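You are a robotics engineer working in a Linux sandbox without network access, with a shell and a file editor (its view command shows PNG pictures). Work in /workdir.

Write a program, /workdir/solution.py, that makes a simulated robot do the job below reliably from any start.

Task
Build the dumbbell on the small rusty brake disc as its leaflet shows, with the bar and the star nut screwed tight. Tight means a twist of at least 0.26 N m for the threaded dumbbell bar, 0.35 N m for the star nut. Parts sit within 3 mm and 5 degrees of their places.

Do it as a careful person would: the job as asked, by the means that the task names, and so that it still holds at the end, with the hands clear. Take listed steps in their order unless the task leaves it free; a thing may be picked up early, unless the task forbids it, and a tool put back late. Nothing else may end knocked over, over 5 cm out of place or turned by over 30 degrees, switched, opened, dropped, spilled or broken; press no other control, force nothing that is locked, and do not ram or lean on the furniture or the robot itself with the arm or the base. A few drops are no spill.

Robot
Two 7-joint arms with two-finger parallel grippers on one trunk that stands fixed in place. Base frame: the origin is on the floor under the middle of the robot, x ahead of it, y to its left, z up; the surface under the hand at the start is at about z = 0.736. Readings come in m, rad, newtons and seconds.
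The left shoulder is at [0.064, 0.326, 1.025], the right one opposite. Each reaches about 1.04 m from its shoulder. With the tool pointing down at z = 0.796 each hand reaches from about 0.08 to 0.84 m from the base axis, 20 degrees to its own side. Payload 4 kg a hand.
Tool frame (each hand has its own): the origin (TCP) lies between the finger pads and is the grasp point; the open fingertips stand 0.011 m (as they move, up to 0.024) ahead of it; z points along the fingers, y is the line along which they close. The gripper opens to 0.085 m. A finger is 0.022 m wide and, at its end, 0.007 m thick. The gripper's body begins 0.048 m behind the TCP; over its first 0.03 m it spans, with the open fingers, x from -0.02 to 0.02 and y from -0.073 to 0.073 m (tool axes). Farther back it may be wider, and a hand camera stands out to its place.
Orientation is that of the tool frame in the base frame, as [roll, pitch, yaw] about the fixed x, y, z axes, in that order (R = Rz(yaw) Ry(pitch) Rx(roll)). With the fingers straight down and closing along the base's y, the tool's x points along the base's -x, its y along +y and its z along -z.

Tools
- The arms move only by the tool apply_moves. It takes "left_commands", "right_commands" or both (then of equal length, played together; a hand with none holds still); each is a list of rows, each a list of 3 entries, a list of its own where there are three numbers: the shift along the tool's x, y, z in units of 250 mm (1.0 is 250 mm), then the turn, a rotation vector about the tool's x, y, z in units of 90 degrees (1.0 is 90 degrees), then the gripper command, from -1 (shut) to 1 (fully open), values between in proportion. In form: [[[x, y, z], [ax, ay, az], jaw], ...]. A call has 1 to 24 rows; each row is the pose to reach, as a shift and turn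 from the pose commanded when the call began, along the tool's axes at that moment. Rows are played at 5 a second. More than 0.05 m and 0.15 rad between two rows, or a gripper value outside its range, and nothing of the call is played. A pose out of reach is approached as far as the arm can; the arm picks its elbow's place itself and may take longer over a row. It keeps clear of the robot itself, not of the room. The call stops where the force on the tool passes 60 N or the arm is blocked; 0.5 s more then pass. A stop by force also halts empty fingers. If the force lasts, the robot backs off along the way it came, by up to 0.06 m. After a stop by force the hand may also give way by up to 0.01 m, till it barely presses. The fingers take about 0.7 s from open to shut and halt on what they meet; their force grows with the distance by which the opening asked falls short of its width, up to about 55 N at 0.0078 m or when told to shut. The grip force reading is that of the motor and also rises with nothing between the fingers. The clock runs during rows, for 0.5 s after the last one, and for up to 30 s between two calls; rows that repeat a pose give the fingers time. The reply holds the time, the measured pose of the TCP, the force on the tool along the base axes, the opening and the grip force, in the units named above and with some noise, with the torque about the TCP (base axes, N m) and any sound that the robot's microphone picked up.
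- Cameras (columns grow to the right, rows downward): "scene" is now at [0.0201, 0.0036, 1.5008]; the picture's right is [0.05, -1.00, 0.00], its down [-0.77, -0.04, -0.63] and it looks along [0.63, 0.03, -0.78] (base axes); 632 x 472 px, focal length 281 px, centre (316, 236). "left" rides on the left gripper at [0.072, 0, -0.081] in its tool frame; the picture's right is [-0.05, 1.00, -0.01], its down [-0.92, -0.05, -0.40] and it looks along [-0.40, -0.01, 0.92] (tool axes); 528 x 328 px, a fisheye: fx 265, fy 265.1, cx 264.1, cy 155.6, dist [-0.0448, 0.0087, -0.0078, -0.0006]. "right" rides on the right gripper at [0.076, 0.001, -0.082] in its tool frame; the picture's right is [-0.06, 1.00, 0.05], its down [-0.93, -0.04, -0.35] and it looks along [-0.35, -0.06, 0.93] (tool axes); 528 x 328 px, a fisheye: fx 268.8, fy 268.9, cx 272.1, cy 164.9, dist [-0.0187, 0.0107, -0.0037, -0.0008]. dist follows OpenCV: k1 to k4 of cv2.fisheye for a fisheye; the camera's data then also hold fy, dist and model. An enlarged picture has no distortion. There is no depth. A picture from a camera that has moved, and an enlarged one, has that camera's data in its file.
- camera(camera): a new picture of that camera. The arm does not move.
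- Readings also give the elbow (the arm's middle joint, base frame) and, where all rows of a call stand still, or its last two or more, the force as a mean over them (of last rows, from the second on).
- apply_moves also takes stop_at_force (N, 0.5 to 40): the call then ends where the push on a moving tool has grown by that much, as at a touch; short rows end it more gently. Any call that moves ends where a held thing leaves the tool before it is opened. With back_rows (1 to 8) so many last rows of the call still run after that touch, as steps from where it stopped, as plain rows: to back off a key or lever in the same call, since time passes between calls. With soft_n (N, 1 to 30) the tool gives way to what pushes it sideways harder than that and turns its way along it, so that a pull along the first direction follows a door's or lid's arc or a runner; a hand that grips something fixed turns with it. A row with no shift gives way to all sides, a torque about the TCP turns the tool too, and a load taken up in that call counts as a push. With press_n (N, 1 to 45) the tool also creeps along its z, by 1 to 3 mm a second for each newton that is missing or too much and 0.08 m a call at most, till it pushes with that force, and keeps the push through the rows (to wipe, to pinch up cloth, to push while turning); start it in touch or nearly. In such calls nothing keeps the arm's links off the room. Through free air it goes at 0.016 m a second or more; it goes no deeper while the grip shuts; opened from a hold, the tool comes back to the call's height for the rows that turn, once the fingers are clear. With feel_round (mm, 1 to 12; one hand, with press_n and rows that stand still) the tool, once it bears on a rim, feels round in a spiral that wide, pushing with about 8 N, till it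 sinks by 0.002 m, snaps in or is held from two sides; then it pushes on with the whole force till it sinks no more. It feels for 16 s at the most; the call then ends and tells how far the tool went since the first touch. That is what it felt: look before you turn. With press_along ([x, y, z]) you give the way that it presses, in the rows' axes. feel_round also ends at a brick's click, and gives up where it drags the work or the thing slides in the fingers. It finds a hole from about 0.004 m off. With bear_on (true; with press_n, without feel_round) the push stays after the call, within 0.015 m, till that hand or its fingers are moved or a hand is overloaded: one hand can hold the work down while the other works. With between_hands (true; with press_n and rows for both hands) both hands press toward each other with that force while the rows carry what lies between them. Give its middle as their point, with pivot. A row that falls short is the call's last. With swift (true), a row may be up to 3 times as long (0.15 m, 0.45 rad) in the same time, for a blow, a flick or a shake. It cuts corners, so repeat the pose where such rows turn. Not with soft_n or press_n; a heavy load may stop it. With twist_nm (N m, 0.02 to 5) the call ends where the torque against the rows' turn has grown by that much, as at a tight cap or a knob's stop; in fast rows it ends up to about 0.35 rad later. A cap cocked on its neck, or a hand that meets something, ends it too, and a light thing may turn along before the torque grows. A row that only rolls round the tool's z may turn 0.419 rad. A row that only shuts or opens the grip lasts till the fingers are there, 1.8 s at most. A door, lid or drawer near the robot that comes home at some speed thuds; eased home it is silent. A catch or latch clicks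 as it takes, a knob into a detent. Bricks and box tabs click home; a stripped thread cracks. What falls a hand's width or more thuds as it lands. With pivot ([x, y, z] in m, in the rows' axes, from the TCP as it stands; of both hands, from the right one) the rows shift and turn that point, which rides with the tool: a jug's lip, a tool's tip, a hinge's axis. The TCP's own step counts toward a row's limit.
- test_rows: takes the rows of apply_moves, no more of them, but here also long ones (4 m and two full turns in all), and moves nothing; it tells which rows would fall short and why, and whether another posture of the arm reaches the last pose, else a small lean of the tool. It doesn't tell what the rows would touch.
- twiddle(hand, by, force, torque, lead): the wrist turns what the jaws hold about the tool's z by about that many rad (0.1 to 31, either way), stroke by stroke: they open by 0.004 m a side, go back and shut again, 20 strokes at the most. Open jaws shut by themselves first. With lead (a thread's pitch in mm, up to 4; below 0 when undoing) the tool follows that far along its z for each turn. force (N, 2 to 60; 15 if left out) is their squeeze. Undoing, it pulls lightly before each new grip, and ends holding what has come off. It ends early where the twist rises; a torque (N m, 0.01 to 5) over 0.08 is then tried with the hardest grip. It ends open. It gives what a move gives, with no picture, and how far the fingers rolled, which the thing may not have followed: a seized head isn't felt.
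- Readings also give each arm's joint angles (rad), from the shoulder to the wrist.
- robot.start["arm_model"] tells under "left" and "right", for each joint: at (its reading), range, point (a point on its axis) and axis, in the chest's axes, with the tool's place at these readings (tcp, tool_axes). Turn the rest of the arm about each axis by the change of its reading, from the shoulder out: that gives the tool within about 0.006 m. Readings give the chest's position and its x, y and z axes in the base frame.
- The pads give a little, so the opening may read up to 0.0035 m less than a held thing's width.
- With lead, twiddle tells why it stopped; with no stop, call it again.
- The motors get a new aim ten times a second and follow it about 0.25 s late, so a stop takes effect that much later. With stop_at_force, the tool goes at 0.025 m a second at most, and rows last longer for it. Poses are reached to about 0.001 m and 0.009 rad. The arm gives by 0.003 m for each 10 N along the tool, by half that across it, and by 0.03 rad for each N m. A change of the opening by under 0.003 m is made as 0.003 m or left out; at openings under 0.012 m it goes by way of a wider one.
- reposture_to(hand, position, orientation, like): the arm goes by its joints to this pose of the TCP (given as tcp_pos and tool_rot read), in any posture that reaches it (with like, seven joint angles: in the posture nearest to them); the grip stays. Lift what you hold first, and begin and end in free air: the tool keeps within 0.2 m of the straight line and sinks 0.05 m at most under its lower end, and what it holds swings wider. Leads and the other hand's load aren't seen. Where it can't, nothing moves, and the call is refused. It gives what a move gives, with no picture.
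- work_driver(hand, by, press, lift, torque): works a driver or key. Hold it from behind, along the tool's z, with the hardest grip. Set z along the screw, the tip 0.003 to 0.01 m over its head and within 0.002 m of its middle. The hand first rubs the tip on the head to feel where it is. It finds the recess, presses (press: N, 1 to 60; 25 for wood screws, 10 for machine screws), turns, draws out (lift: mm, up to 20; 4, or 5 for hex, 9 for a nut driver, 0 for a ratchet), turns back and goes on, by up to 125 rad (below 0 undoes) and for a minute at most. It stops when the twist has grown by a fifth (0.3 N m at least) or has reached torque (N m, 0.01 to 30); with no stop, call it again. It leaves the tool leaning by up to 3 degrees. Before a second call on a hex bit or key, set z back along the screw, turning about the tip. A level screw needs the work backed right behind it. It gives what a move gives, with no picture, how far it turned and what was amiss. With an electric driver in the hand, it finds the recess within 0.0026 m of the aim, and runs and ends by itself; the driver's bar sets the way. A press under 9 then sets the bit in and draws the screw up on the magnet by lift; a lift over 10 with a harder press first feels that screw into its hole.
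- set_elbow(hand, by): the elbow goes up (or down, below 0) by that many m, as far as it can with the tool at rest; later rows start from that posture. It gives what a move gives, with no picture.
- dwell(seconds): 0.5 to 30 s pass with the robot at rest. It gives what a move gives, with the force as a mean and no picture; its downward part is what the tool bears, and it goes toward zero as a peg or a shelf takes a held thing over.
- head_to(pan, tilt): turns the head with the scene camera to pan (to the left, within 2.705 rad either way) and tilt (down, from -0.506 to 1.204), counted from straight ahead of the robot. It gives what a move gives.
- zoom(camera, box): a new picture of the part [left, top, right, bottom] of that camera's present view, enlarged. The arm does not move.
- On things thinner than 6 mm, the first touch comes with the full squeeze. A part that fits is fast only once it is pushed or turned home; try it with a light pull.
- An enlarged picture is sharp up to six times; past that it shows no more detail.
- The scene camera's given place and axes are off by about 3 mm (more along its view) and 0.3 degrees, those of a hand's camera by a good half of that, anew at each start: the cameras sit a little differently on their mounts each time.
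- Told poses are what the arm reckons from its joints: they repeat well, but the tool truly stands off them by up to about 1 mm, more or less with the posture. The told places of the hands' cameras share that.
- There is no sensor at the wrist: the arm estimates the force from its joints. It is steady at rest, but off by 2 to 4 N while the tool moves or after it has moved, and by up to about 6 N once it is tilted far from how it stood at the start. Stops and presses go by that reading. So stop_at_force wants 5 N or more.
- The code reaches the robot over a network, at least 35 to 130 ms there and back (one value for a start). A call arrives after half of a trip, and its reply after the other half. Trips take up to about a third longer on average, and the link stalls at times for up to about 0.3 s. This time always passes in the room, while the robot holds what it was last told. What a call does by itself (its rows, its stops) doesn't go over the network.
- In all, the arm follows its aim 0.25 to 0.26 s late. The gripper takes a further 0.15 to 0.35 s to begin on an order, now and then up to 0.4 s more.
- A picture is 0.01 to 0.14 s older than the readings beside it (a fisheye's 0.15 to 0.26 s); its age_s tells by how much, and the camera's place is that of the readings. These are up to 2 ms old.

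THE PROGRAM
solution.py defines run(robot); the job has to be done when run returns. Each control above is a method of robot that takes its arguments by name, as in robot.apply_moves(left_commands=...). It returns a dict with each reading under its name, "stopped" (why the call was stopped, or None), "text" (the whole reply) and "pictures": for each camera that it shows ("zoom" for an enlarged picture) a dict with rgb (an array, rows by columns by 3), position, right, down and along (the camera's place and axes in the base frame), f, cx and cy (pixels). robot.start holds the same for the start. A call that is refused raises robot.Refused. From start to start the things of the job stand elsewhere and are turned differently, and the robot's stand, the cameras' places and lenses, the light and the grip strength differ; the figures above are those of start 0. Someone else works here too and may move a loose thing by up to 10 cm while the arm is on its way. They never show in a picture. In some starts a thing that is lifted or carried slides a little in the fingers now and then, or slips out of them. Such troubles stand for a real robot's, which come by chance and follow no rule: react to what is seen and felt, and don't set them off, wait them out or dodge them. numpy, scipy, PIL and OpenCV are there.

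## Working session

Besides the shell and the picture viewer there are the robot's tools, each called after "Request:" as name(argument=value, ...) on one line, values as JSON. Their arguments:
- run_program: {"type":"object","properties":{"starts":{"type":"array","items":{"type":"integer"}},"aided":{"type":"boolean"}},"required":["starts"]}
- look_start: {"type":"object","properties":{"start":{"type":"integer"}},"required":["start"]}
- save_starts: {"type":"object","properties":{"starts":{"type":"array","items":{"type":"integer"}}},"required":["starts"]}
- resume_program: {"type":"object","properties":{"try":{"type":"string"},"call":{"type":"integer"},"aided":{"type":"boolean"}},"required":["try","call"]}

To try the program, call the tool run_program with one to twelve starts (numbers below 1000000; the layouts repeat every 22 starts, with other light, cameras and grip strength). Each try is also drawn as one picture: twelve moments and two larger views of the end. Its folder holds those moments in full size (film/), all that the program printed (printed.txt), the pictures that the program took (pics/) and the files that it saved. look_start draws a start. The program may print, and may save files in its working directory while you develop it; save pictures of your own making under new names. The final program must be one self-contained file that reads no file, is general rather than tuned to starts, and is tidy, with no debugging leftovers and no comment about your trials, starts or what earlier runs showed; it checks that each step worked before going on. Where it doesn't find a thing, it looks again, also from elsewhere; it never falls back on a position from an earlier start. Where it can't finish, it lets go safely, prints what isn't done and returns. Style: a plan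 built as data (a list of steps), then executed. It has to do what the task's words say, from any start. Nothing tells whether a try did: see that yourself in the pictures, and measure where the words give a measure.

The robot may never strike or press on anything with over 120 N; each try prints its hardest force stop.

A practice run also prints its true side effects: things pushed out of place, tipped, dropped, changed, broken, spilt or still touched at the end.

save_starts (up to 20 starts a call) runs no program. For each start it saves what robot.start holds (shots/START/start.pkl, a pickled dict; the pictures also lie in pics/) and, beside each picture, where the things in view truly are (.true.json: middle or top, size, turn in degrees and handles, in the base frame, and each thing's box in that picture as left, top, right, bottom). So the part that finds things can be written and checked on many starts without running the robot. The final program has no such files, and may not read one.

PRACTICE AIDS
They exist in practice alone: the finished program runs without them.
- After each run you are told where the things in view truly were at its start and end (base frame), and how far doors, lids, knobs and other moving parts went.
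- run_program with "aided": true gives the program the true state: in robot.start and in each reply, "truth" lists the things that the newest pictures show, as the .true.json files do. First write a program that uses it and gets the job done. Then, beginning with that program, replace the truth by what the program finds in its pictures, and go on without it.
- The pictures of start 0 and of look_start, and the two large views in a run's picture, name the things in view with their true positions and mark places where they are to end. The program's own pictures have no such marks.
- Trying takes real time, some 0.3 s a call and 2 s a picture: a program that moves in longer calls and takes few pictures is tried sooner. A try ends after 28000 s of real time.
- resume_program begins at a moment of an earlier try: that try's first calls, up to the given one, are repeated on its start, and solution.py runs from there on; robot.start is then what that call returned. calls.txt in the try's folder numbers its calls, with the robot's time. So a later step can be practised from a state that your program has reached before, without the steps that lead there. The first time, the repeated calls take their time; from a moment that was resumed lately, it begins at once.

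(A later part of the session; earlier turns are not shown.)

```bash
cd /workdir && wc -l src/*.py dev/hook.py && cat src/a_data.py
```

```text
  192 src/a_data.py
  310 src/b_vision.py
  249 src/c_plan.py
  126 src/d_robot.py
  353 src/e_build.py
   47 dev/hook.py
 1277 total
"""Builds the brake disc dumbbell: screws the bar into the rusty disc, stacks the
parts on it in the leaflet's order and tightens the star nut."""
from dataclasses import dataclass, field, replace

import cv2
import numpy as np
from scipy.ndimage import map_coordinates, maximum_filter
from scipy.optimize import minimize
from scipy.spatial.transform import Rotation

PLAN = [
    {"do": "find", "part": "rusty disc"},
    {"do": "fit", "part": "bar", "rests_at": 11.5},
    {"do": "screw", "part": "bar", "rests_at": 6, "torque": 0.26},
    {"do": "fit", "part": "sprocket", "rests_at": 23},
    {"do": "fit", "part": "guard", "rests_at": 47},
    {"do": "fit", "part": "grip", "rests_at": 59},
    {"do": "fit", "part": "guard", "rests_at": 164},
    {"do": "fit", "part": "sprocket", "rests_at": 176},
    {"do": "fit", "part": "grey disc", "rests_at": 191},
    {"do": "fit", "part": "washer", "rests_at": 241},
    {"do": "fit", "part": "star nut", "rests_at": 261},
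    {"do": "screw", "part": "star nut", "rests_at": 250, "torque": 0.35},
]

UP = np.array([0.0, 0.0, 1.0])
SIDE = {"left": 1, "right": -1}
BENCH_GUESS = 0.74


@dataclass(frozen=True)
class Shape:
    """A round part. Lengths, like the plan's heights, are in kit units (about 1 mm,
    measured at each start) and heights count from the part's foot."""
    tubes: tuple           # solid pieces: inner radius, outer radius, bottom, top
    circles: tuple         # sharp edges: radius, height; the first is the reference
    face: tuple = ()       # rings (radius, height) that show the part's colour
    colour: tuple = ()     # log brightness, red/green and green/blue against the bench
    spread: tuple = ()     # how much each of these may differ
    held_by: tuple = ()    # radius at which it is gripped, height of the fingertips
    tilts: tuple = ()      # leans of the tool that suit it, the best first

    @property
    def radius(self):
        return max(t[1] for t in self.tubes)

    @property
    def height(self):
        return max(t[3] for t in self.tubes)


# At this lean the bar passes in front of the gripper's body and camera.
SLANT = 0.98

SHAPES = {
    "rusty disc": Shape(
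        tubes=((60, 85, 24, 30), (0, 63, 0, 5), (60, 63, 0, 24), (8, 17, 0, 19)),
        circles=((85, 30), (60, 30)),
        face=((66, 30), (78, 30)), colour=(-0.53, -0.16, -0.25), spread=(0.35, 0.13, 0.17)),
    "grey disc": Shape(
        tubes=((0, 85, 0, 6), (0, 63, 0, 30), (10.5, 18, 30, 50)),
        circles=((17.5, 50), (12.5, 50), (10.5, 48), (63, 30), (85, 6)),
        face=((28, 30), (40, 30), (54, 30)), colour=(-0.63, -0.18, -0.28),
        spread=(0.35, 0.13, 0.17), held_by=(18, 34), tilts=(0, 0.4)),
    "bar": Shape(
        tubes=((0, 8, 0, 13), (0, 30, 13, 17), (0, 10, 17, 243), (0, 8, 243, 259), (0, 6, 259, 261)),
        circles=((30, 17), (6, 261), (8, 259)),
        face=((18, 17), (25, 17)), colour=(-1.33, -0.06, -0.17), spread=(0.35, 0.18, 0.22),
        held_by=(10, 85), tilts=(1.2,)),
    "grip": Shape(
        tubes=((10.5, 16.4, 0, 105),), circles=((16, 105), (12, 105), (10.5, 103.5), (16.2, 0.3)),
        face=((7, 25), (7, 60), (7, 95)), colour=(-1.7, -0.11, -0.22), spread=(0.4, 0.2, 0.25),
        held_by=(16.5, 50), tilts=(SLANT,)),
    "sprocket": Shape(
        tubes=((10.5, 31, 0, 23.5),), circles=((27, 24), (12, 24), (10.5, 22.5)),
        face=((16, 24), (24, 24)), colour=(-0.97, -0.17, -0.29), spread=(0.33, 0.14, 0.2),
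        held_by=(30.7, 3), tilts=(SLANT,)),
    "guard": Shape(
        tubes=((10.5, 27, 0, 12),), circles=((26.7, 12), (12, 12), (10.5, 10.5)),
        face=((16, 12), (22, 12)), colour=(-0.47, 0.85, -0.13), spread=(0.45, 0.3, 0.4),
        held_by=(27, 1.5), tilts=(SLANT,)),
    "washer": Shape(
        tubes=((10.5, 24, 0, 9),), circles=((23.6, 9), (12, 9), (10.5, 7.5)),
        face=((15, 9), (20, 9)), colour=(-0.24, -0.01, 0.45), spread=(0.45, 0.13, 0.2),
        held_by=(24, 1.2), tilts=(0, 0.5, SLANT)),
    "star nut": Shape(
        tubes=((8.4, 17, 0, 20), (17, 29, 2, 18)), circles=((16.5, 20), (10, 20), (8.4, 18.5)),
        face=((12, 20), (15, 20)), colour=(-0.4, -0.16, -0.25), spread=(0.9, 0.12, 0.15),
        held_by=(29, 3), tilts=(0, 0.5, SLANT)),
    "bar tip": Shape(tubes=((0, 8, 247, 259), (0, 6, 259, 261)), circles=((6, 261), (8, 259))),
    "block": Shape(tubes=((0, 57, 0, 30),), circles=()),
}
BAR_FOOT_IN_BLOCK = 17
HUB_TOP = 19
THREAD_PITCH = 2.0
LOBE = np.pi / 3


class Trouble(Exception):
    """A step did not work out."""


@dataclass(eq=False)
class Part:
    kind: str
    foot: np.ndarray       # middle of its lowest face
    unit: float            # metres to a kit unit
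    turn: np.ndarray = field(default_factory=lambda: np.eye(3))
    match: float = 0.0     # how well its edges agreed with the picture, 0 to 1

    @property
    def shape(self):
        return SHAPES[self.kind]

    def at(self, height):
        return self.foot + self.turn[:, 2] * height * self.unit

    def place(self, points):
        return self.foot + self.unit * np.asarray(points) @ self.turn.T


# ---------------------------------------------------------------- geometry

def rotation(vector):
    return Rotation.from_rotvec(vector).as_matrix()


def rotation_vector(matrix):
    return Rotation.from_matrix(matrix).as_rotvec()


def heading_of(vector):
    return np.arctan2(vector[1], vector[0])


def wrap(angle, period=2 * np.pi):
    return (angle + period / 2) % period - period / 2


def tool(heading, tilt):
    """Fingers leaning from straight down toward heading, with the camera on the upper side."""
    s, c = np.sin(tilt), np.cos(tilt)
    return rotation(heading * UP) @ np.array([[c, 0, s], [0, -1, 0], [s, 0, -c]])


def ring(radius, height, count):
    angle = np.arange(count) * 2 * np.pi / count
    return np.c_[radius * np.cos(angle), radius * np.sin(angle), np.full(count, float(height))]


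def lattice(*axes):
    return np.stack(np.meshgrid(*axes, indexing="ij"), -1)


def fingertip(opening):
    """How far the fingertips stand ahead of the TCP."""
    return np.interp(opening, [0, 0.02, 0.05, 0.07, 0.085], [0.024, 0.0235, 0.020, 0.016, 0.011])


def finger_boxes(opening):
    """Fingers, knuckles and palm as boxes (low corner, high corner) in the tool frame."""
    tip, y = fingertip(opening), opening / 2
    half = [((-0.011, y, tip - 0.008), (0.011, y + 0.007, tip)),
            ((-0.012, y, tip - 0.038), (0.012, y + 0.014, tip - 0.007)),
            ((-0.0195, y, tip - 0.072), (0.0195, y + 0.033, tip - 0.038))]
    mirrored = [((a[0], -b[1], a[2]), (b[0], -a[1], b[2])) for a, b in half]
    return half + mirrored + [((-0.0195, -0.073, -0.105), (0.0195, 0.073, -0.048))]


WRIST_BOXES = [((-0.038, -0.038, -0.2), (0.038, 0.038, -0.105)),
               ((-0.056, -0.02, -0.126), (-0.03, 0.02, -0.086)),
               ((0.03, -0.02, -0.126), (0.105, 0.02, -0.083)),
               ((0.03, -0.047, -0.175), (0.08, 0.047, -0.139))]


def hand_points(opening):
    """Points over the surface of the hand, in the tool frame."""
    points = []
    for low, high in finger_boxes(opening) + WRIST_BOXES:
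        box = lattice(*[np.linspace(a, b, int((b - a) / 0.012) + 2) for a, b in zip(low, high)])
        points.append(box[((box == low) | (box == high)).any(-1)])
    return np.vstack(points)


def between(start, end, step, turn):
    """Poses along the straight way from start to end, without start itself."""
    shift, spin = end[0] - start[0], rotation_vector(start[1].T @ end[1])
    count = max(1, int(np.ceil(max(np.linalg.norm(shift) / step, np.linalg.norm(spin) / turn))))
    return [(start[0] + shift * i / count, start[1] @ rotation(spin * i / count))
            for i in range(1, count + 1)]
```

```bash
cd /workdir && cat src/b_vision.py
```

```text
# ------------------------------------------------------------------ vision

class View:
    """A picture with its camera; hand is the (place, axes, opening) of a gripper in front of it."""

    def __init__(self, picture, shift=0.0, hand=None):
        self.picture, self.hand = picture, hand
        self.eye = np.asarray(picture["position"], float) + shift
        self.axes = np.array([picture[k] for k in ("right", "down", "along")], float)
        self.size = np.array(picture["rgb"].shape[1::-1])
        self.slopes = {}

    def pixels(self, points):
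        c = self.picture
        x, y, z = np.moveaxis((np.asarray(points) - self.eye) @ self.axes.T, -1, 0)
        if c.get("model") == "fisheye":
            off = np.maximum(np.hypot(x, y), 1e-9)
            angle = np.arctan2(off, z)
            gain = angle * np.polyval([*c["dist"][::-1], 1], angle ** 2) / off
        else:
            gain = 1 / np.maximum(z, 1e-6)
        return np.stack([c["cx"] + c["f"] * x * gain, c["cy"] + c.get("fy", c["f"]) * y * gain], -1)

    def pixel_size(self, point):
        return np.linalg.norm(point - self.eye) / self.picture["f"]

    def shows(self, points):
        """Which points lie in the picture and not behind the gripper."""
        uv = self.pixels(points)
        seen = ((uv > 2) & (uv < self.size - 3)).all(-1)
        if self.hand:
            place, axes, opening = self.hand
            eye = (self.eye - place) @ axes
            rays = (points - self.eye) @ axes + 1e-12
            for low, high in finger_boxes(opening):
                a, b = (np.array(low) - 0.001 - eye) / rays, (np.array(high) + 0.001 - eye) / rays
                enter, leave = np.minimum(a, b).max(-1), np.maximum(a, b).min(-1)
                seen &= ~((enter < leave) & (enter < 1) & (leave > 0))
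        return seen

    @staticmethod
    def sample(planes, uv):
        return [map_coordinates(p, [uv[..., 1], uv[..., 0]], order=1) for p in planes]

    def edge(self, points, tangents, blur):
        """For each point, from 0 to 1, how clearly an edge runs along its tangent."""
        if blur not in self.slopes:
            smooth = cv2.GaussianBlur(np.log(self.picture["rgb"].astype("f4") + 12), (0, 0), blur)
            gy, gx = np.gradient(smooth, axis=(0, 1))
            self.slopes[blur] = [(a * b).sum(2) * blur ** 2 for a, b in ((gx, gx), (gx, gy), (gy, gy))]
        uv = self.pixels(points)
        way = self.pixels(points + 1e-4 * tangents) - uv
        u, v = np.moveaxis(way / (np.linalg.norm(way, axis=-1, keepdims=True) + 1e-12), -1, 0)
        xx, xy, yy = self.sample(self.slopes[blur], uv)
        across = np.abs(xx * v * v - 2 * xy * u * v + yy * u * u)
        strength = np.maximum(np.sqrt(across) - 2 * np.sqrt(np.abs(xx + yy - across)), 0)
        return strength / (strength + 0.08)

    def colours(self):
        """Log brightness, red over green and green over blue of each pixel."""
        smooth = cv2.GaussianBlur(self.picture["rgb"].astype("f4"), (0, 0), 0.8)
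        r, g, b = np.moveaxis(np.log(smooth + 6), -1, 0)
        return np.dstack([(r + g) / 2, r - g, g - b])

    def covered(self, parts, margin):
        """The pixels that these parts take up."""
        mask = np.zeros(self.size[::-1], "u1")
        for part in parts:
            for _, radius, bottom, top in part.shape.tubes:
                rim = np.vstack([ring(radius + margin, z, 24) for z in (bottom, top)])
                hull = cv2.convexHull(self.pixels(part.place(rim)).round().astype("i4"))
                cv2.fillConvexPoly(mask, hull, 1)
        return mask


def stitch(pictures):
    """Joins enlarged pictures of one camera at rest into a single one."""
    first = pictures[0]
    sizes = [np.array(p["rgb"].shape[1::-1]) for p in pictures]
    centres = [np.array([p["cx"], p["cy"]]) for p in pictures]
    gains = [first["f"] / p["f"] for p in pictures]
    centre = np.max([c * g for c, g in zip(centres, gains)], 0)
    size = (centre + np.max([(s - c) * g for s, c, g in zip(sizes, centres, gains)], 0)).astype(int)
    rgb = np.zeros((size[1], size[0], 3), "u1")
    for picture, own, gain in zip(pictures, centres, gains):
        cv2.warpAffine(picture["rgb"], np.c_[gain * np.eye(2), centre - gain * own], tuple(size.tolist()),
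                       dst=rgb, borderMode=cv2.BORDER_TRANSPARENT)
    return dict(first, rgb=rgb, cx=centre[0], cy=centre[1])


def climb(merit, start, step):
    """The nearest peak of merit."""
    simplex = start + np.vstack([np.zeros(len(start)), step * np.eye(len(start))])
    options = {"initial_simplex": simplex, "xatol": step / 30, "fatol": 1e-3}
    return minimize(lambda x: -merit(x), start, method="Nelder-Mead", options=options).x


def line(start, end, count):
    """Points and tangents along the middle of a straight edge."""
    start, span = np.array(start, float), np.subtract(end, start)
    share = np.linspace(0.12, 0.88, count)[:, None]
    return start + span * share, np.tile(span / np.linalg.norm(span), (count, 1))


def joined(edges):
    return np.vstack([e[0] for e in edges]), np.vstack([e[1] for e in edges])


def camera_error(picture, place, axes):
    """How far a hand's camera sits off its told place (tool axes), from the fully open pads."""
    x, inner, outer, tip, back = 0.0107, 0.04255, 0.0492, 0.0108, -0.0255
    ends = [((x, inner, back), (x, inner, tip)), ((-x, inner, back), (-x, inner, tip)),
            ((x, outer, back), (x, outer, tip)), ((x, inner, tip), (-x, inner, tip)),
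            ((x, inner, back), (-x, inner, back)), ((x, inner, back), (x, outer, back)),
            ((x, inner, tip - 0.0016), (x, outer, tip - 0.0016))]
    points, tangents = joined([line(np.multiply(a, (1, s, 1)), np.multiply(b, (1, s, 1)), 10)
                               for a, b in ends for s in (1, -1)])
    view = View(picture)

    def merit(error, blur=0.8):
        return view.edge(place + (points - error[..., None, :]) @ axes.T, tangents @ axes.T, blur).mean(-1)

    trials = lattice(*[np.arange(-n, n + 1) * 0.001 for n in (5, 5, 8)]).reshape(-1, 3)
    error = climb(merit, trials[merit(trials, 1.8).argmax()], 0.0005)
    return error, merit(error)


def outline(part, view):
    """Points and tangents, in the part's own frame, of the edges that this view can see."""
    eye = (view.eye - part.foot) @ part.turn / part.unit
    edges = []
    for radius, height in part.shape.circles:
        points = ring(radius, height, 40 + int(radius))
        edges.append((points, np.cross(UP, points) / radius))
    for _, radius, bottom, top in part.shape.tubes:
        if top - bottom > 1.4 * radius and np.hypot(*eye[:2]) > 1.2 * radius:
            for sign in (1, -1):
                angle = heading_of(eye) + sign * np.arccos(radius / np.hypot(*eye[:2]))
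                x, y = radius * np.cos(angle), radius * np.sin(angle)
                edges.append(line((x, y, bottom), (x, y, top), 4 + int((top - bottom) / 4)))
    points, tangents = joined(edges)
    rays = (eye - points) / np.linalg.norm(eye - points, axis=1, keepdims=True)
    march = points + np.geomspace(1, 260, 50)[:, None, None] * rays
    out, z = np.hypot(march[..., 0], march[..., 1]), march[..., 2]
    seen = view.shows(part.place(points))
    for inner, outer, bottom, top in part.shape.tubes:
        seen &= ~((out > inner + 1.5) & (out < outer - 0.5) & (z > bottom) & (z < top - 0.3)).any(0)
    return points[seen], tangents[seen]


def fit(view, part, reach, depth=0.0, lean=None):
    """The part where its edges lie in the picture: within reach across its axis, within
    depth along the line of sight and, if lean gives an axis, turned about that."""
    height = part.shape.circles[0][1]
    pixel = view.pixel_size(part.at(height))
    step = max(pixel, reach / 12, 0.0004)
    sight = (part.at(height) - view.eye) / np.linalg.norm(part.at(height) - view.eye)
    ways = np.array([part.turn[:, 0], part.turn[:, 1]] + ([sight] if depth else []))
    limits = np.array([reach, reach, depth][:len(ways)])

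    def moved(x):
        turn = rotation(lean * x[-1] * 20) @ part.turn if len(x) > len(ways) else part.turn
        foot = part.at(height) + x[:len(ways)] @ ways - turn[:, 2] * height * part.unit
        return replace(part, foot=foot, turn=turn)

    def refine(x, blur):
        points, tangents = outline(moved(x), view)
        if len(points) < 20:
            return x, 0.0

        def merit(y):
            trial = moved(y)
            doubt = 0.02 * np.sum((y[:len(ways)] / limits) ** 4) + 400 * np.sum(y[len(ways):] ** 2)
            return view.edge(trial.place(points), tangents @ trial.turn.T, blur).mean() - doubt

        x = climb(merit, x, blur * pixel)
        return x, merit(x)

    points, tangents = outline(part, view)
    if len(points) < 20:
        return replace(part, match=0.0)
    across = np.arange(-reach, reach + step / 2, step)
    trials = lattice(across, across, *([np.linspace(-depth, depth, 7)[1:-1]] if depth else []))
    coarse = round(max(1.0, 0.8 * step / pixel), 1)
    scores = view.edge(part.place(points) + (trials @ ways)[..., None, :], tangents @ part.turn.T, coarse).mean(-1)
    peaks = scores == maximum_filter(scores, 3)
    results = []
    for x in trials[peaks][np.argsort(-scores[peaks])[:3]]:
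        if lean is not None:
            x = np.append(x, 0.0)
        if coarse > 1.5:
            x, _ = refine(x, coarse)
        results.append(refine(x, 1.0))
    x, match = max(results, key=lambda r: r[1])
    return replace(moved(x), match=match)


def fit_size(views, part):
    """Place and unit of length of an upright part from several views of it."""
    outlines = [outline(part, view) for view in views]

    def moved(x):
        return replace(part, foot=part.foot + x[:3], unit=part.unit + x[3] / part.shape.radius)

    def merit(x, blur):
        return np.mean([v.edge(moved(x).place(p), t, blur).mean() for v, (p, t) in zip(views, outlines)])

    x = np.zeros(4)
    for blur in (5.0, 2.5, 1.0, 1.0):
        x = climb(lambda y: merit(y, blur), x, 0.0005 * blur)
    return replace(moved(x), match=merit(x, 1.0))


def lobe_heading(view, nut):
    """The heading of one of the star nut's six lobes."""
    sides = [((18, 4.5, 17), (28, 4.5, 17)), ((18, -4.5, 17), (28, -4.5, 17)), ((29, -4, 17), (29, 4, 17))]
    points, tangents = joined([line(a, b, 6) for a, b in sides])
    blur = round(max(1.0, 0.0008 / view.pixel_size(nut.foot)), 1)
    angles = np.radians(np.arange(360))
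    turns = rotation(angles[:, None] * UP).transpose(0, 2, 1)
    scores = view.edge(nut.foot + nut.unit * points @ turns, tangents @ turns, blur).mean(-1)
    return angles[scores.reshape(6, 60).mean(0).argmax()]


class Bench:
    """What one wide view shows on the bench top."""
    CELL = 0.004
    XS, YS = np.arange(0.24, 0.96, CELL), np.arange(-0.62, 0.62, CELL)

    def __init__(self, view, height, unit):
        self.view, self.unit = view, unit
        self.cells = lattice(self.XS, self.YS, [height])[:, :, 0]
        self.seen = view.shows(self.cells)
        colours = view.colours()
        self.colours = colours - self.usual(colours, -0.35, 0.3)
        self.wood = self.likeness((-0.1, 0, 0), (0.35, 0.1, 0.12))

    def usual(self, colours, right, left):
        """The colour that prevails on a strip of the bench."""
        x, y = self.cells[..., 0], self.cells[..., 1]
        strip = self.seen & (x > 0.33) & (x < 0.72) & (y > right) & (y < left)
        uv = self.view.pixels(self.cells[strip if strip.any() else self.seen])
        return np.median(View.sample(np.moveaxis(colours, -1, 0), uv), axis=1)

    def likeness(self, colour, spread):
        return np.exp(-0.5 * (((self.colours - colour) / spread) ** 2).sum(-1)).astype("f4")

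    def mean_over(self, image, rings, lift):
        """For a part standing at each cell, the image's mean over rings round its axis."""
        total = 0.0
        for radius, height in rings:
            layer = View.sample([image], self.view.pixels(self.cells + UP * (height + lift) * self.unit))[0]
            spots = (ring(radius * self.unit / self.CELL, 0, 90)[:, :2]).round().astype(int)
            kernel = np.zeros((2 * np.abs(spots).max() + 1,) * 2, "f4")
            np.add.at(kernel, tuple((spots + len(kernel) // 2).T), 1 / len(spots))
            total = total + cv2.filter2D(layer, -1, kernel, borderType=cv2.BORDER_CONSTANT)
        return total / len(rings)

    def find(self, kind, count, known):
        """Up to count parts of a kind, the clearest first, besides the known ones."""
        shape = SHAPES[kind]
        lift, around = (BAR_FOOT_IN_BLOCK, 70) if kind == "bar" else (0, shape.radius + 16)
        free = 1 - self.view.covered(known, 2).astype("f4")
        colour = self.mean_over(self.likeness(shape.colour, shape.spread) * free, shape.face, lift)
        colour -= 0.5 * self.mean_over(self.wood, shape.face, lift)
        halo = [(around, 8)]
        on_wood = self.mean_over(self.wood * free, halo, 0) / (self.mean_over(free, halo, 0) + 0.05)
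        score = colour * np.clip(on_wood / 0.45, 0, 1)
        for other in known:
            apart = np.linalg.norm(self.cells[..., :2] - other.foot[:2], axis=-1)
            score[apart < 0.85 * (other.shape.radius + shape.radius) * self.unit] = 0
        peaks = (score == maximum_filter(score, 11)) & (score > 0.15)
        rated = []
        for i in np.argsort(-score[peaks])[:count + 3]:
            guess = Part(kind, self.cells[peaks][i] + UP * lift * self.unit, self.unit)
            part = fit(self.view, guess, 0.014 if shape.radius > 50 else 0.009)
            rated.append((part.match * np.sqrt(score[peaks][i]), part))
        found = []
        for rating, part in sorted(rated, key=lambda r: -r[0]):
            alone = all(np.linalg.norm(part.foot - p.foot) > 1.7 * shape.radius * self.unit for p in found)
            if rating > 0.1 and alone:
                found.append(replace(part, match=rating))
        return found[:count]

    def clutter(self, known):
        """For each cell, how tall a thing that is no part of the kit could stand there."""
        beside = self.usual(self.colours, 0.48, 0.62)
        bare = np.maximum(self.wood, self.likeness(beside - (0.1, 0, 0), (0.35, 0.1, 0.12)))
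        other = ((bare < 0.15) & (self.view.covered(known, 9) == 0)).astype("f4")
        taken = (View.sample([other], self.view.pixels(self.cells))[0] > 0.5) & (self.cells[..., 0] > 0.36)
        taken = cv2.morphologyEx(taken.astype("u1"), cv2.MORPH_OPEN, np.ones((3, 3), "u1"))
        taken = cv2.morphologyEx(taken, cv2.MORPH_CLOSE, np.ones((5, 5), "u1"))
        heights = np.zeros(taken.shape, "f4")
        behind = np.full(len(self.YS), 0.3)
        for i in reversed(range(len(self.XS))):
            behind = heights[i] = np.minimum(behind + self.CELL, 0.3) * taken[i]
        return heights


def find_rusty_disc(view):
    """The rusty disc and a first measure of the kit's size, or None."""
    found = [part for unit in (0.00091, 0.00097, 0.00103, 0.00109)
             for part in Bench(view, BENCH_GUESS, unit).find("rusty disc", 1, [])]
    if not found:
        return None
    best = max(found, key=lambda p: p.match)
    sizes = [fit(view, replace(best, unit=best.unit * k), 0.005) for k in np.arange(0.96, 1.045, 0.01)]
    return max(sizes, key=lambda p: p.match)
```

```bash
cd /workdir && cat src/c_plan.py src/d_robot.py
```

```text
# ---------------------------------------------------------------- planning

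# Resting postures: x of the TCP, inward heading, tilt, and joint angles (right arm) to be near.
POSTURES = {
    "upright": (0.42, 0.0, 0.0, [-0.5, 0.15, -0.45, 1.4, 0.05, 1.6, 0.0]),
    "slanted": (0.53, 0.8, SLANT, [-0.75, 0.17, -0.15, 1.8, 2.05, -1.2, -1.35]),
}


class Arm:
    """Kinematics of one arm, to foresee how its joints follow a way of the tool."""

    def __init__(self, start, hand):
        model = start["arm_model"][hand]
        chest, origin = np.array(start["chest axes"]), np.array(start["chest position"])
        self.at, self.range = np.array(model["at"]), np.array(model["range"])
        self.points = np.array(model["point"]) @ chest + origin
        self.axes = np.array(model["axis"]) @ chest
        self.axes /= np.linalg.norm(self.axes, axis=1, keepdims=True)
        self.tcp = np.array(model["tcp"]) @ chest + origin
        self.tool = (np.array(model["tool_axes"]) @ chest).T
        self.rests = {}
        for name, (x, heading, tilt, near) in POSTURES.items():
            pose = np.array([x, 0.39 * SIDE[hand], 1.15]), tool(-SIDE[hand] * heading, tilt)
            self.rests[name] = pose, self.solve(pose, np.append(near[:6], -SIDE[hand] * near[6]))

    def forward(self, joints):
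        """The tool's place and axes, and each joint's point and axis."""
        turn, shift, points, axes = np.eye(3), np.zeros(3), [], []
        for point, axis, own in zip(self.points, self.axes, rotation(self.axes * (joints - self.at)[:, None])):
            points.append(turn @ point + shift)
            axes.append(turn @ axis)
            shift = shift + turn @ (point - own @ point)
            turn = turn @ own
        return turn @ self.tcp + shift, turn @ self.tool, np.array(points), np.array(axes)

    def solve(self, pose, joints):
        for _ in range(25):
            place, turn, points, axes = self.forward(joints)
            miss = np.r_[pose[0] - place, 0.3 * rotation_vector(pose[1] @ turn.T)]
            if np.linalg.norm(miss) < 5e-4:
                return joints
            jacobian = np.r_[np.cross(axes, place - points).T, 0.3 * axes.T]
            change = jacobian.T @ np.linalg.solve(jacobian @ jacobian.T + 1e-4 * np.eye(6), miss)
            joints = joints + change * min(1, 0.3 / np.abs(change).max())
        return None

    def follow(self, joints, poses):
        """The joints at each pose, or None if they come near a limit or have to whip round."""
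        track = []
        for pose in poses:
            new = self.solve(pose, joints)
            if new is None or np.abs(new - joints).max() > 0.45:
                return None
            spare = np.minimum(new - self.range[:, 0], self.range[:, 1] - new)
            if (spare < [0.3, 0.2, 0.3, 0.06, 0.25, 0.1, 0.25]).any() or new[3] < 0.22:
                return None
            joints = new
            track.append(new)
        return track

    def links(self, joints):
        """Points along the middle of the arm, from the upper arm to the gripper's body."""
        place, turn, points, _ = self.forward(joints)
        corners = [(points[1] + points[3]) / 2, points[3], points[5], place - 0.2 * turn[:, 2]]
        return np.vstack([np.linspace(a, b, 6) for a, b in zip(corners, corners[1:])])


def trace(poses):
    """Closely spaced poses along a way through the given ones."""
    return poses[:1] + [p for a, b in zip(poses, poses[1:]) for p in between(a, b, 0.03, 0.12)]


def raised(pose, by):
    return pose[0] + by * UP, pose[1]


def gap_to(parts, points):
    """The least distance from the points to the parts, each taken as solid down to the bench."""
    gap = 1.0
    for part in parts:
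        out = np.linalg.norm(points[:, :2] - part.foot[:2], axis=1)
        for _, radius, _, top in part.shape.tubes:
            gap = min(gap, np.maximum(out - radius * part.unit, points[:, 2] - part.at(top)[2]).min())
    return gap


def grasp_pose(part, heading, tilt):
    """Where the tool holds a part. A leaning tool takes it near the pads' lowest corner."""
    radius, height = part.shape.held_by
    axes = tool(heading, tilt)
    corner = np.array([-0.011 if tilt else 0.0, 0, fingertip(2 * radius * part.unit)])
    beyond = np.interp(tilt, [0, 0.4, SLANT, 1.2], [0, -0.004, 0.002, 0.012]) + (part.kind == "grip") * 0.004
    ahead = np.array([np.cos(heading), np.sin(heading), 0])
    return part.at(height) + beyond * ahead - axes @ corner, axes


@dataclass
class Job:
    """How one hand brings one part to its place."""
    hand: str
    part: Part
    heading: float
    tilt: float
    opening: float
    posture: str = ""
    enter: list = None     # from rest to where the hand sights the target
    fetch: list = None     # from there to just over the part
    carry: list = None     # from there to just over the target
    leave: list = None     # from there back to rest


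class Planner:
    """Chooses grasps and ways that the arms can follow and that touch nothing."""

    def __init__(self, arms, built, loose, clutter):
        self.arms, self.built, self.loose = arms, built, loose
        self.base = built[0]
        self.high = self.base.at(280)[2] + 0.06
        self.clutter = {}
        for cells in (1, 3, 6, 15):
            disc = cv2.getStructuringElement(cv2.MORPH_ELLIPSE, (2 * cells + 1,) * 2)
            self.clutter[cells * Bench.CELL] = cv2.dilate(clutter, disc)

    def clutter_gap(self, points):
        i = np.clip(np.searchsorted(Bench.XS, points[:, 0]), 0, len(Bench.XS) - 1)
        j = np.clip(np.searchsorted(Bench.YS, points[:, 1]), 0, len(Bench.YS) - 1)
        free = [margin for margin, heights in self.clutter.items()
                if ((heights[i, j] == 0) | (points[:, 2] > self.base.foot[2] + heights[i, j] + 0.01)).all()]
        return max(free, default=0.0)

    def gap(self, poses, body, parts):
        points = np.vstack([place + body @ axes.T for place, axes in poses])
        return min(gap_to(parts, points), self.clutter_gap(points))

    def track(self, hand, joints, poses):
        """The joints along a way, if the arm follows it clear of the things and the other arm."""
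        track = self.arms[hand].follow(joints, trace(poses))
        if track is None:
            return None
        links = np.vstack([self.arms[hand].links(q) for q in track[::2]])
        inward = -SIDE[hand] * links[:, 1]
        if (gap_to(self.built + self.loose, links) < 0.06 or self.clutter_gap(links) < 0.05
                or inward.max() > 0.2 or (inward[links[:, 0] < 0.22] > -0.14).any()
                or links[:, 2].min() < self.base.foot[2] + 0.1):
            return None
        return track

    def ways(self, hand, low, far, body, parts):
        """Clear ways from a pose over a part to one over the dumbbell, the lowest first."""
        least = max(low[0][2], far[0][2])
        homeward = self.arms[hand].rests["upright"][0][0] - low[0]
        for level in [z for z in (least, least + 0.05, least + 0.11) if z < self.high] + [max(least, self.high)]:
            for lift, pull in ((1.0, 0.0), (0.1, 0.3), (0.02, 0.55)):
                gate = np.append((low[0] + pull * homeward)[:2], level), low[1]
                way = [low, raised(low, min(lift, level - low[0][2])), gate, raised(far, level - far[0][2]), far]
                if self.gap(trace(way[1:-1]), body, parts) > 0.014:
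                    yield way

    def grasps(self, kind):
        """Each clear grasp of a part of this kind, the most promising first."""
        rated = []
        for part in (p for p in self.loose if p.kind == kind):
            others = self.built + [p for p in self.loose if p is not part]
            first, count = (heading_of(part.turn[:, 1]), 6) if kind == "star nut" else (0.0, 36)
            for rank, tilt in enumerate(part.shape.tilts):
                for play in (0.018, 0.009):
                    opening = min(2 * part.shape.held_by[0] * part.unit + play, 0.085)
                    body = hand_points(opening)
                    for heading in wrap(first + np.arange(count) * 2 * np.pi / count):
                        gap = self.gap([grasp_pose(part, heading, tilt)], body, others)
                        for hand, arm in self.arms.items():
                            out = part.foot - arm.points[1]
                            twist = abs(wrap(heading - heading_of(out) + SIDE[hand] * 0.6 * (tilt > 0.7)))
                            cost = (1.5 * rank + 0.7 * twist + 3 * np.hypot(*out[:2]) + 0.8 * (play < 0.01)
                                    - 130 * min(gap, 0.02))
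                            if gap > 0.0025:
                                rated.append((cost, Job(hand, part, heading, tilt, opening)))
        return [job for _, job in sorted(rated, key=lambda r: r[0])]

    def seats(self, job, height):
        """Clear poses in which the hand can leave the part at its place."""
        there = replace(job.part, foot=self.base.at(height))
        others = [p for p in self.loose if p is not job.part]
        out = heading_of(self.base.foot - self.arms[job.hand].points[1])
        if job.tilt > 0.7:
            headings = out - SIDE[job.hand] * np.array([0.65, 0.45, 0.85, 1.05, 0.25, 1.25, 1.45, 0.05])
        else:
            headings = out + np.array([0, 0.5, -0.5]) + 0.5 * wrap(job.heading - out)
        poses = [grasp_pose(there, heading, job.tilt) for heading in headings]
        gaps = [min(self.gap([pose], hand_points(job.opening), others), 0.016) for pose in poses]
        return [poses[i] for i in np.argsort(np.negative(gaps), kind="stable")[:3] if gaps[i] > 0.005]

    def complete(self, job, seat, height):
        """The job with all its ways, or None if the arm cannot do it so."""
        part, bar = job.part, job.part.kind == "bar"
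        others = self.built + [p for p in self.loose if p is not part]
        posture = "slanted" if job.tilt > 0.7 else "upright"
        rest, joints = self.arms[job.hand].rests[posture]
        grasp = grasp_pose(part, job.heading, job.tilt)
        hover = raised(grasp, 0.04)
        over = raised(seat, ((HUB_TOP if bar else 267) - height) * part.unit + 0.03)
        body = hand_points(job.opening)[::3]
        load = np.vstack([part.place(ring(r, z, 24)) for _, r, z, _ in part.shape.tubes])
        loaded = np.vstack([body, (load - grasp[0]) @ grasp[1]])
        back = np.cross(over[1][:, 1], UP) * (0.09 if bar else 0.06 * np.cos(job.tilt) ** 2)
        sight = over[0] + back, over[1]
        enter = [rest, raised(sight, max(self.high - sight[0][2], 0)), sight]
        leave = [raised(over, max(self.high - over[0][2], 0)), rest]
        if self.gap(trace(enter), body, others + [part]) < 0.012:
            return None
        for carry in self.ways(job.hand, hover, over, loaded, others):
            if bar:
                fetch = [enter[1], raised(hover, self.high - hover[0][2]), hover]
            else:
                fetch = carry[-2::-1]
            if self.track(job.hand, joints, enter + fetch + [grasp] + carry + [seat] + leave):
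                return replace(job, posture=posture, enter=enter[1:], fetch=fetch, carry=carry, leave=leave)
        return None

    def job(self, kind, height):
        for job in self.grasps(kind):
            place, axes = grasp_pose(job.part, job.heading, job.tilt)
            wrist = np.linalg.norm(place - 0.31 * axes[:, 2] - self.arms[job.hand].points[1])
            if 0.26 < wrist < 0.73:
                for seat in self.seats(job, height):
                    whole = self.complete(job, seat, height)
                    if whole:
                        return whole
        raise Trouble(f"no hand can take the {kind} without touching something else")

    def steadying(self, hand):
        """A way for shut fingers from rest to just over the rusty disc's rim."""
        rest, joints = self.arms[hand].rests["slanted"]
        out = heading_of(self.base.foot - self.arms[hand].points[1])
        body = hand_points(0.0)
        for need in (0.016, 0.005):
            for aside in (0.0, 0.5, -0.5, 0.9, -0.9):
                for heading in out - SIDE[hand] * np.array([0.65, 0.45, 0.85, 1.05, 0.25, 1.25]):
                    axes = tool(heading, SLANT)
                    spot = self.base.at(30) - 72 * self.base.unit * rotation((heading + aside) * UP)[:, 0]
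                    touch = spot - axes @ [-0.011, 0, fingertip(0.0)], axes
                    off = touch[0] + (spot - self.base.at(30)) + 0.05 * UP, axes
                    way = [rest, raised(off, self.high - off[0][2]), off, raised(touch, 0.008)]
                    if self.gap(trace([off, touch]), body, self.loose) > need and self.track(hand, joints, way):
                        return way
        return None


# ------------------------------------------------------------------- robot

class Hand:
    """One arm with its gripper and camera."""

    def __init__(self, robot, name, readings):
        self.robot, self.name, self.readings = robot, name, readings
        self.arm = Arm(robot.start, name)
        self.jaw, self.posture = 1.0, None
        self.lens = robot.start["pictures"][name]
        self.mount = (View(self.lens).eye - self.place) @ self.axes, View(self.lens).axes @ self.axes
        self.camera_error = np.zeros(3)

    def reading(self, what):
        return np.array(self.readings[f"{self.name}_{what}"], float)

    @property
    def place(self):
        return self.reading("tcp_pos")

    @property
    def axes(self):
        return Rotation.from_euler("xyz", self.reading("tool_rot")).as_matrix()

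    @property
    def pose(self):
        return self.place, self.axes

    @property
    def opening(self):
        return float(self.reading("gripper_width"))

    def play(self, rows, **options):
        """Plays rows of (shift, turn, jaw) in metres and radians; tells why they stopped."""
        commands = [[(np.array(s) / 0.25).tolist(), (np.array(t) / (np.pi / 2)).tolist(), float(j)]
                    for s, t, j in rows]
        reply = self.robot.apply_moves(**{f"{self.name}_commands": commands}, **options)
        self.readings.update(reply)
        return reply["stopped"]

    def rows_to(self, poses):
        place, axes = self.pose
        return [((p - place) @ axes, rotation_vector(axes.T @ r), self.jaw) for p, r in poses]

    def travel(self, way, step=0.04):
        """Goes through free air by way of these poses."""
        poses = []
        for a, b in zip([self.pose] + way, way):
            if np.linalg.norm(a[0] - b[0]) + np.linalg.norm(a[1] - b[1]) > 1e-6:
                poses += between(a, b, step, 0.125)
        for first in range(0, len(poses), 22):
            stopped = self.play(self.rows_to(poses[first:first + 22]))
            aim = poses[first:first + 22][-1]
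            if stopped or np.linalg.norm(self.place - aim[0]) > 0.008 or np.linalg.norm(self.axes - aim[1]) > 0.035:
                raise Trouble(f"the {self.name} hand did not get there ({stopped or 'it fell short'})")

    def settle(self, pose):
        self.travel([pose])
        for _ in range(2):
            if np.linalg.norm(self.place - pose[0]) > 0.0005:
                self.travel([pose])

    def feel(self, pose, force=10):
        """Moves slowly to the pose; true if the tool met something on the way."""
        before = None
        for _ in range(6):
            stopped = self.play(self.rows_to(between(self.pose, pose, 0.04, 0.1)), stop_at_force=force)
            if not stopped:
                return False
            if "force" not in stopped:
                raise Trouble(stopped)
            if before is not None and np.linalg.norm(self.place - before) < 0.0012:
                break
            before, force = self.place, 12
        return True

    def grip(self, opening):
        self.jaw = float(np.clip(opening / 0.0425 - 1, -1, 1))
        self.play([(np.zeros(3), np.zeros(3), self.jaw)] * 2)

    def roll(self, angle, step, sink=0.0, wait=0, **options):
        """Turns the tool about its own axis, clockwise from above; tells how far it went and if it stopped."""
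        count = int(np.ceil(abs(angle) / step))
        rows = [(sink * UP * i / count, angle * UP * i / count, self.jaw) for i in range(1, count + 1)]
        axes, joint = self.axes, self.reading("joint angles")[6]
        stopped = self.play(rows + rows[-1:] * wait, **options)
        roughly = self.reading("joint angles")[6] - joint
        return roughly + wrap(heading_of((axes.T @ self.axes)[:, 0]) - roughly), stopped

    def twist(self):
        return self.reading("moment")[2]

    def rest(self, posture):
        """From its resting place, takes up a known posture."""
        (place, axes), joints = self.arm.rests[posture]
        if np.abs(self.reading("joint angles") - joints).max() > 0.2:
            self.readings.update(self.robot.reposture_to(
                hand=self.name, position=place.tolist(), like=joints.tolist(),
                orientation=Rotation.from_matrix(axes).as_euler("xyz").tolist()))
        self.posture = posture

    def calibrate(self):
        """Finds where the camera truly sits; the fingers must be fully open."""
        picture = self.robot.camera(camera=self.name)["pictures"][self.name]
        error, match = camera_error(picture, *self.pose)
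        if match > 0.4:
            self.camera_error = error

    def look(self, point, radius):
        """An enlarged view of what lies within radius of a point."""
        place, axes = self.pose
        right, down, along = self.mount[1] @ axes.T
        whole = View(dict(self.lens, position=place + axes @ self.mount[0], right=right, down=down, along=along))
        half = np.clip(self.lens["f"] * np.arctan2(radius, np.linalg.norm(point - whole.eye)), 44, 150)
        picture = enlarge(self.robot, self.name, whole, whole.pixels(point), (half, half))
        return View(picture, axes @ self.camera_error, (place, axes, self.opening))


def enlarge(robot, camera, view, centre, half):
    half = np.minimum(half, view.size / 2)
    centre = np.clip(centre, half, view.size - half)
    box = np.r_[centre - half, centre + half].round().astype(int).tolist()
    picture = robot.zoom(camera=camera, box=box)["pictures"]["zoom"]
    return dict(picture, cx=picture["cx"] - 0.5, cy=picture["cy"] - 0.5)
```

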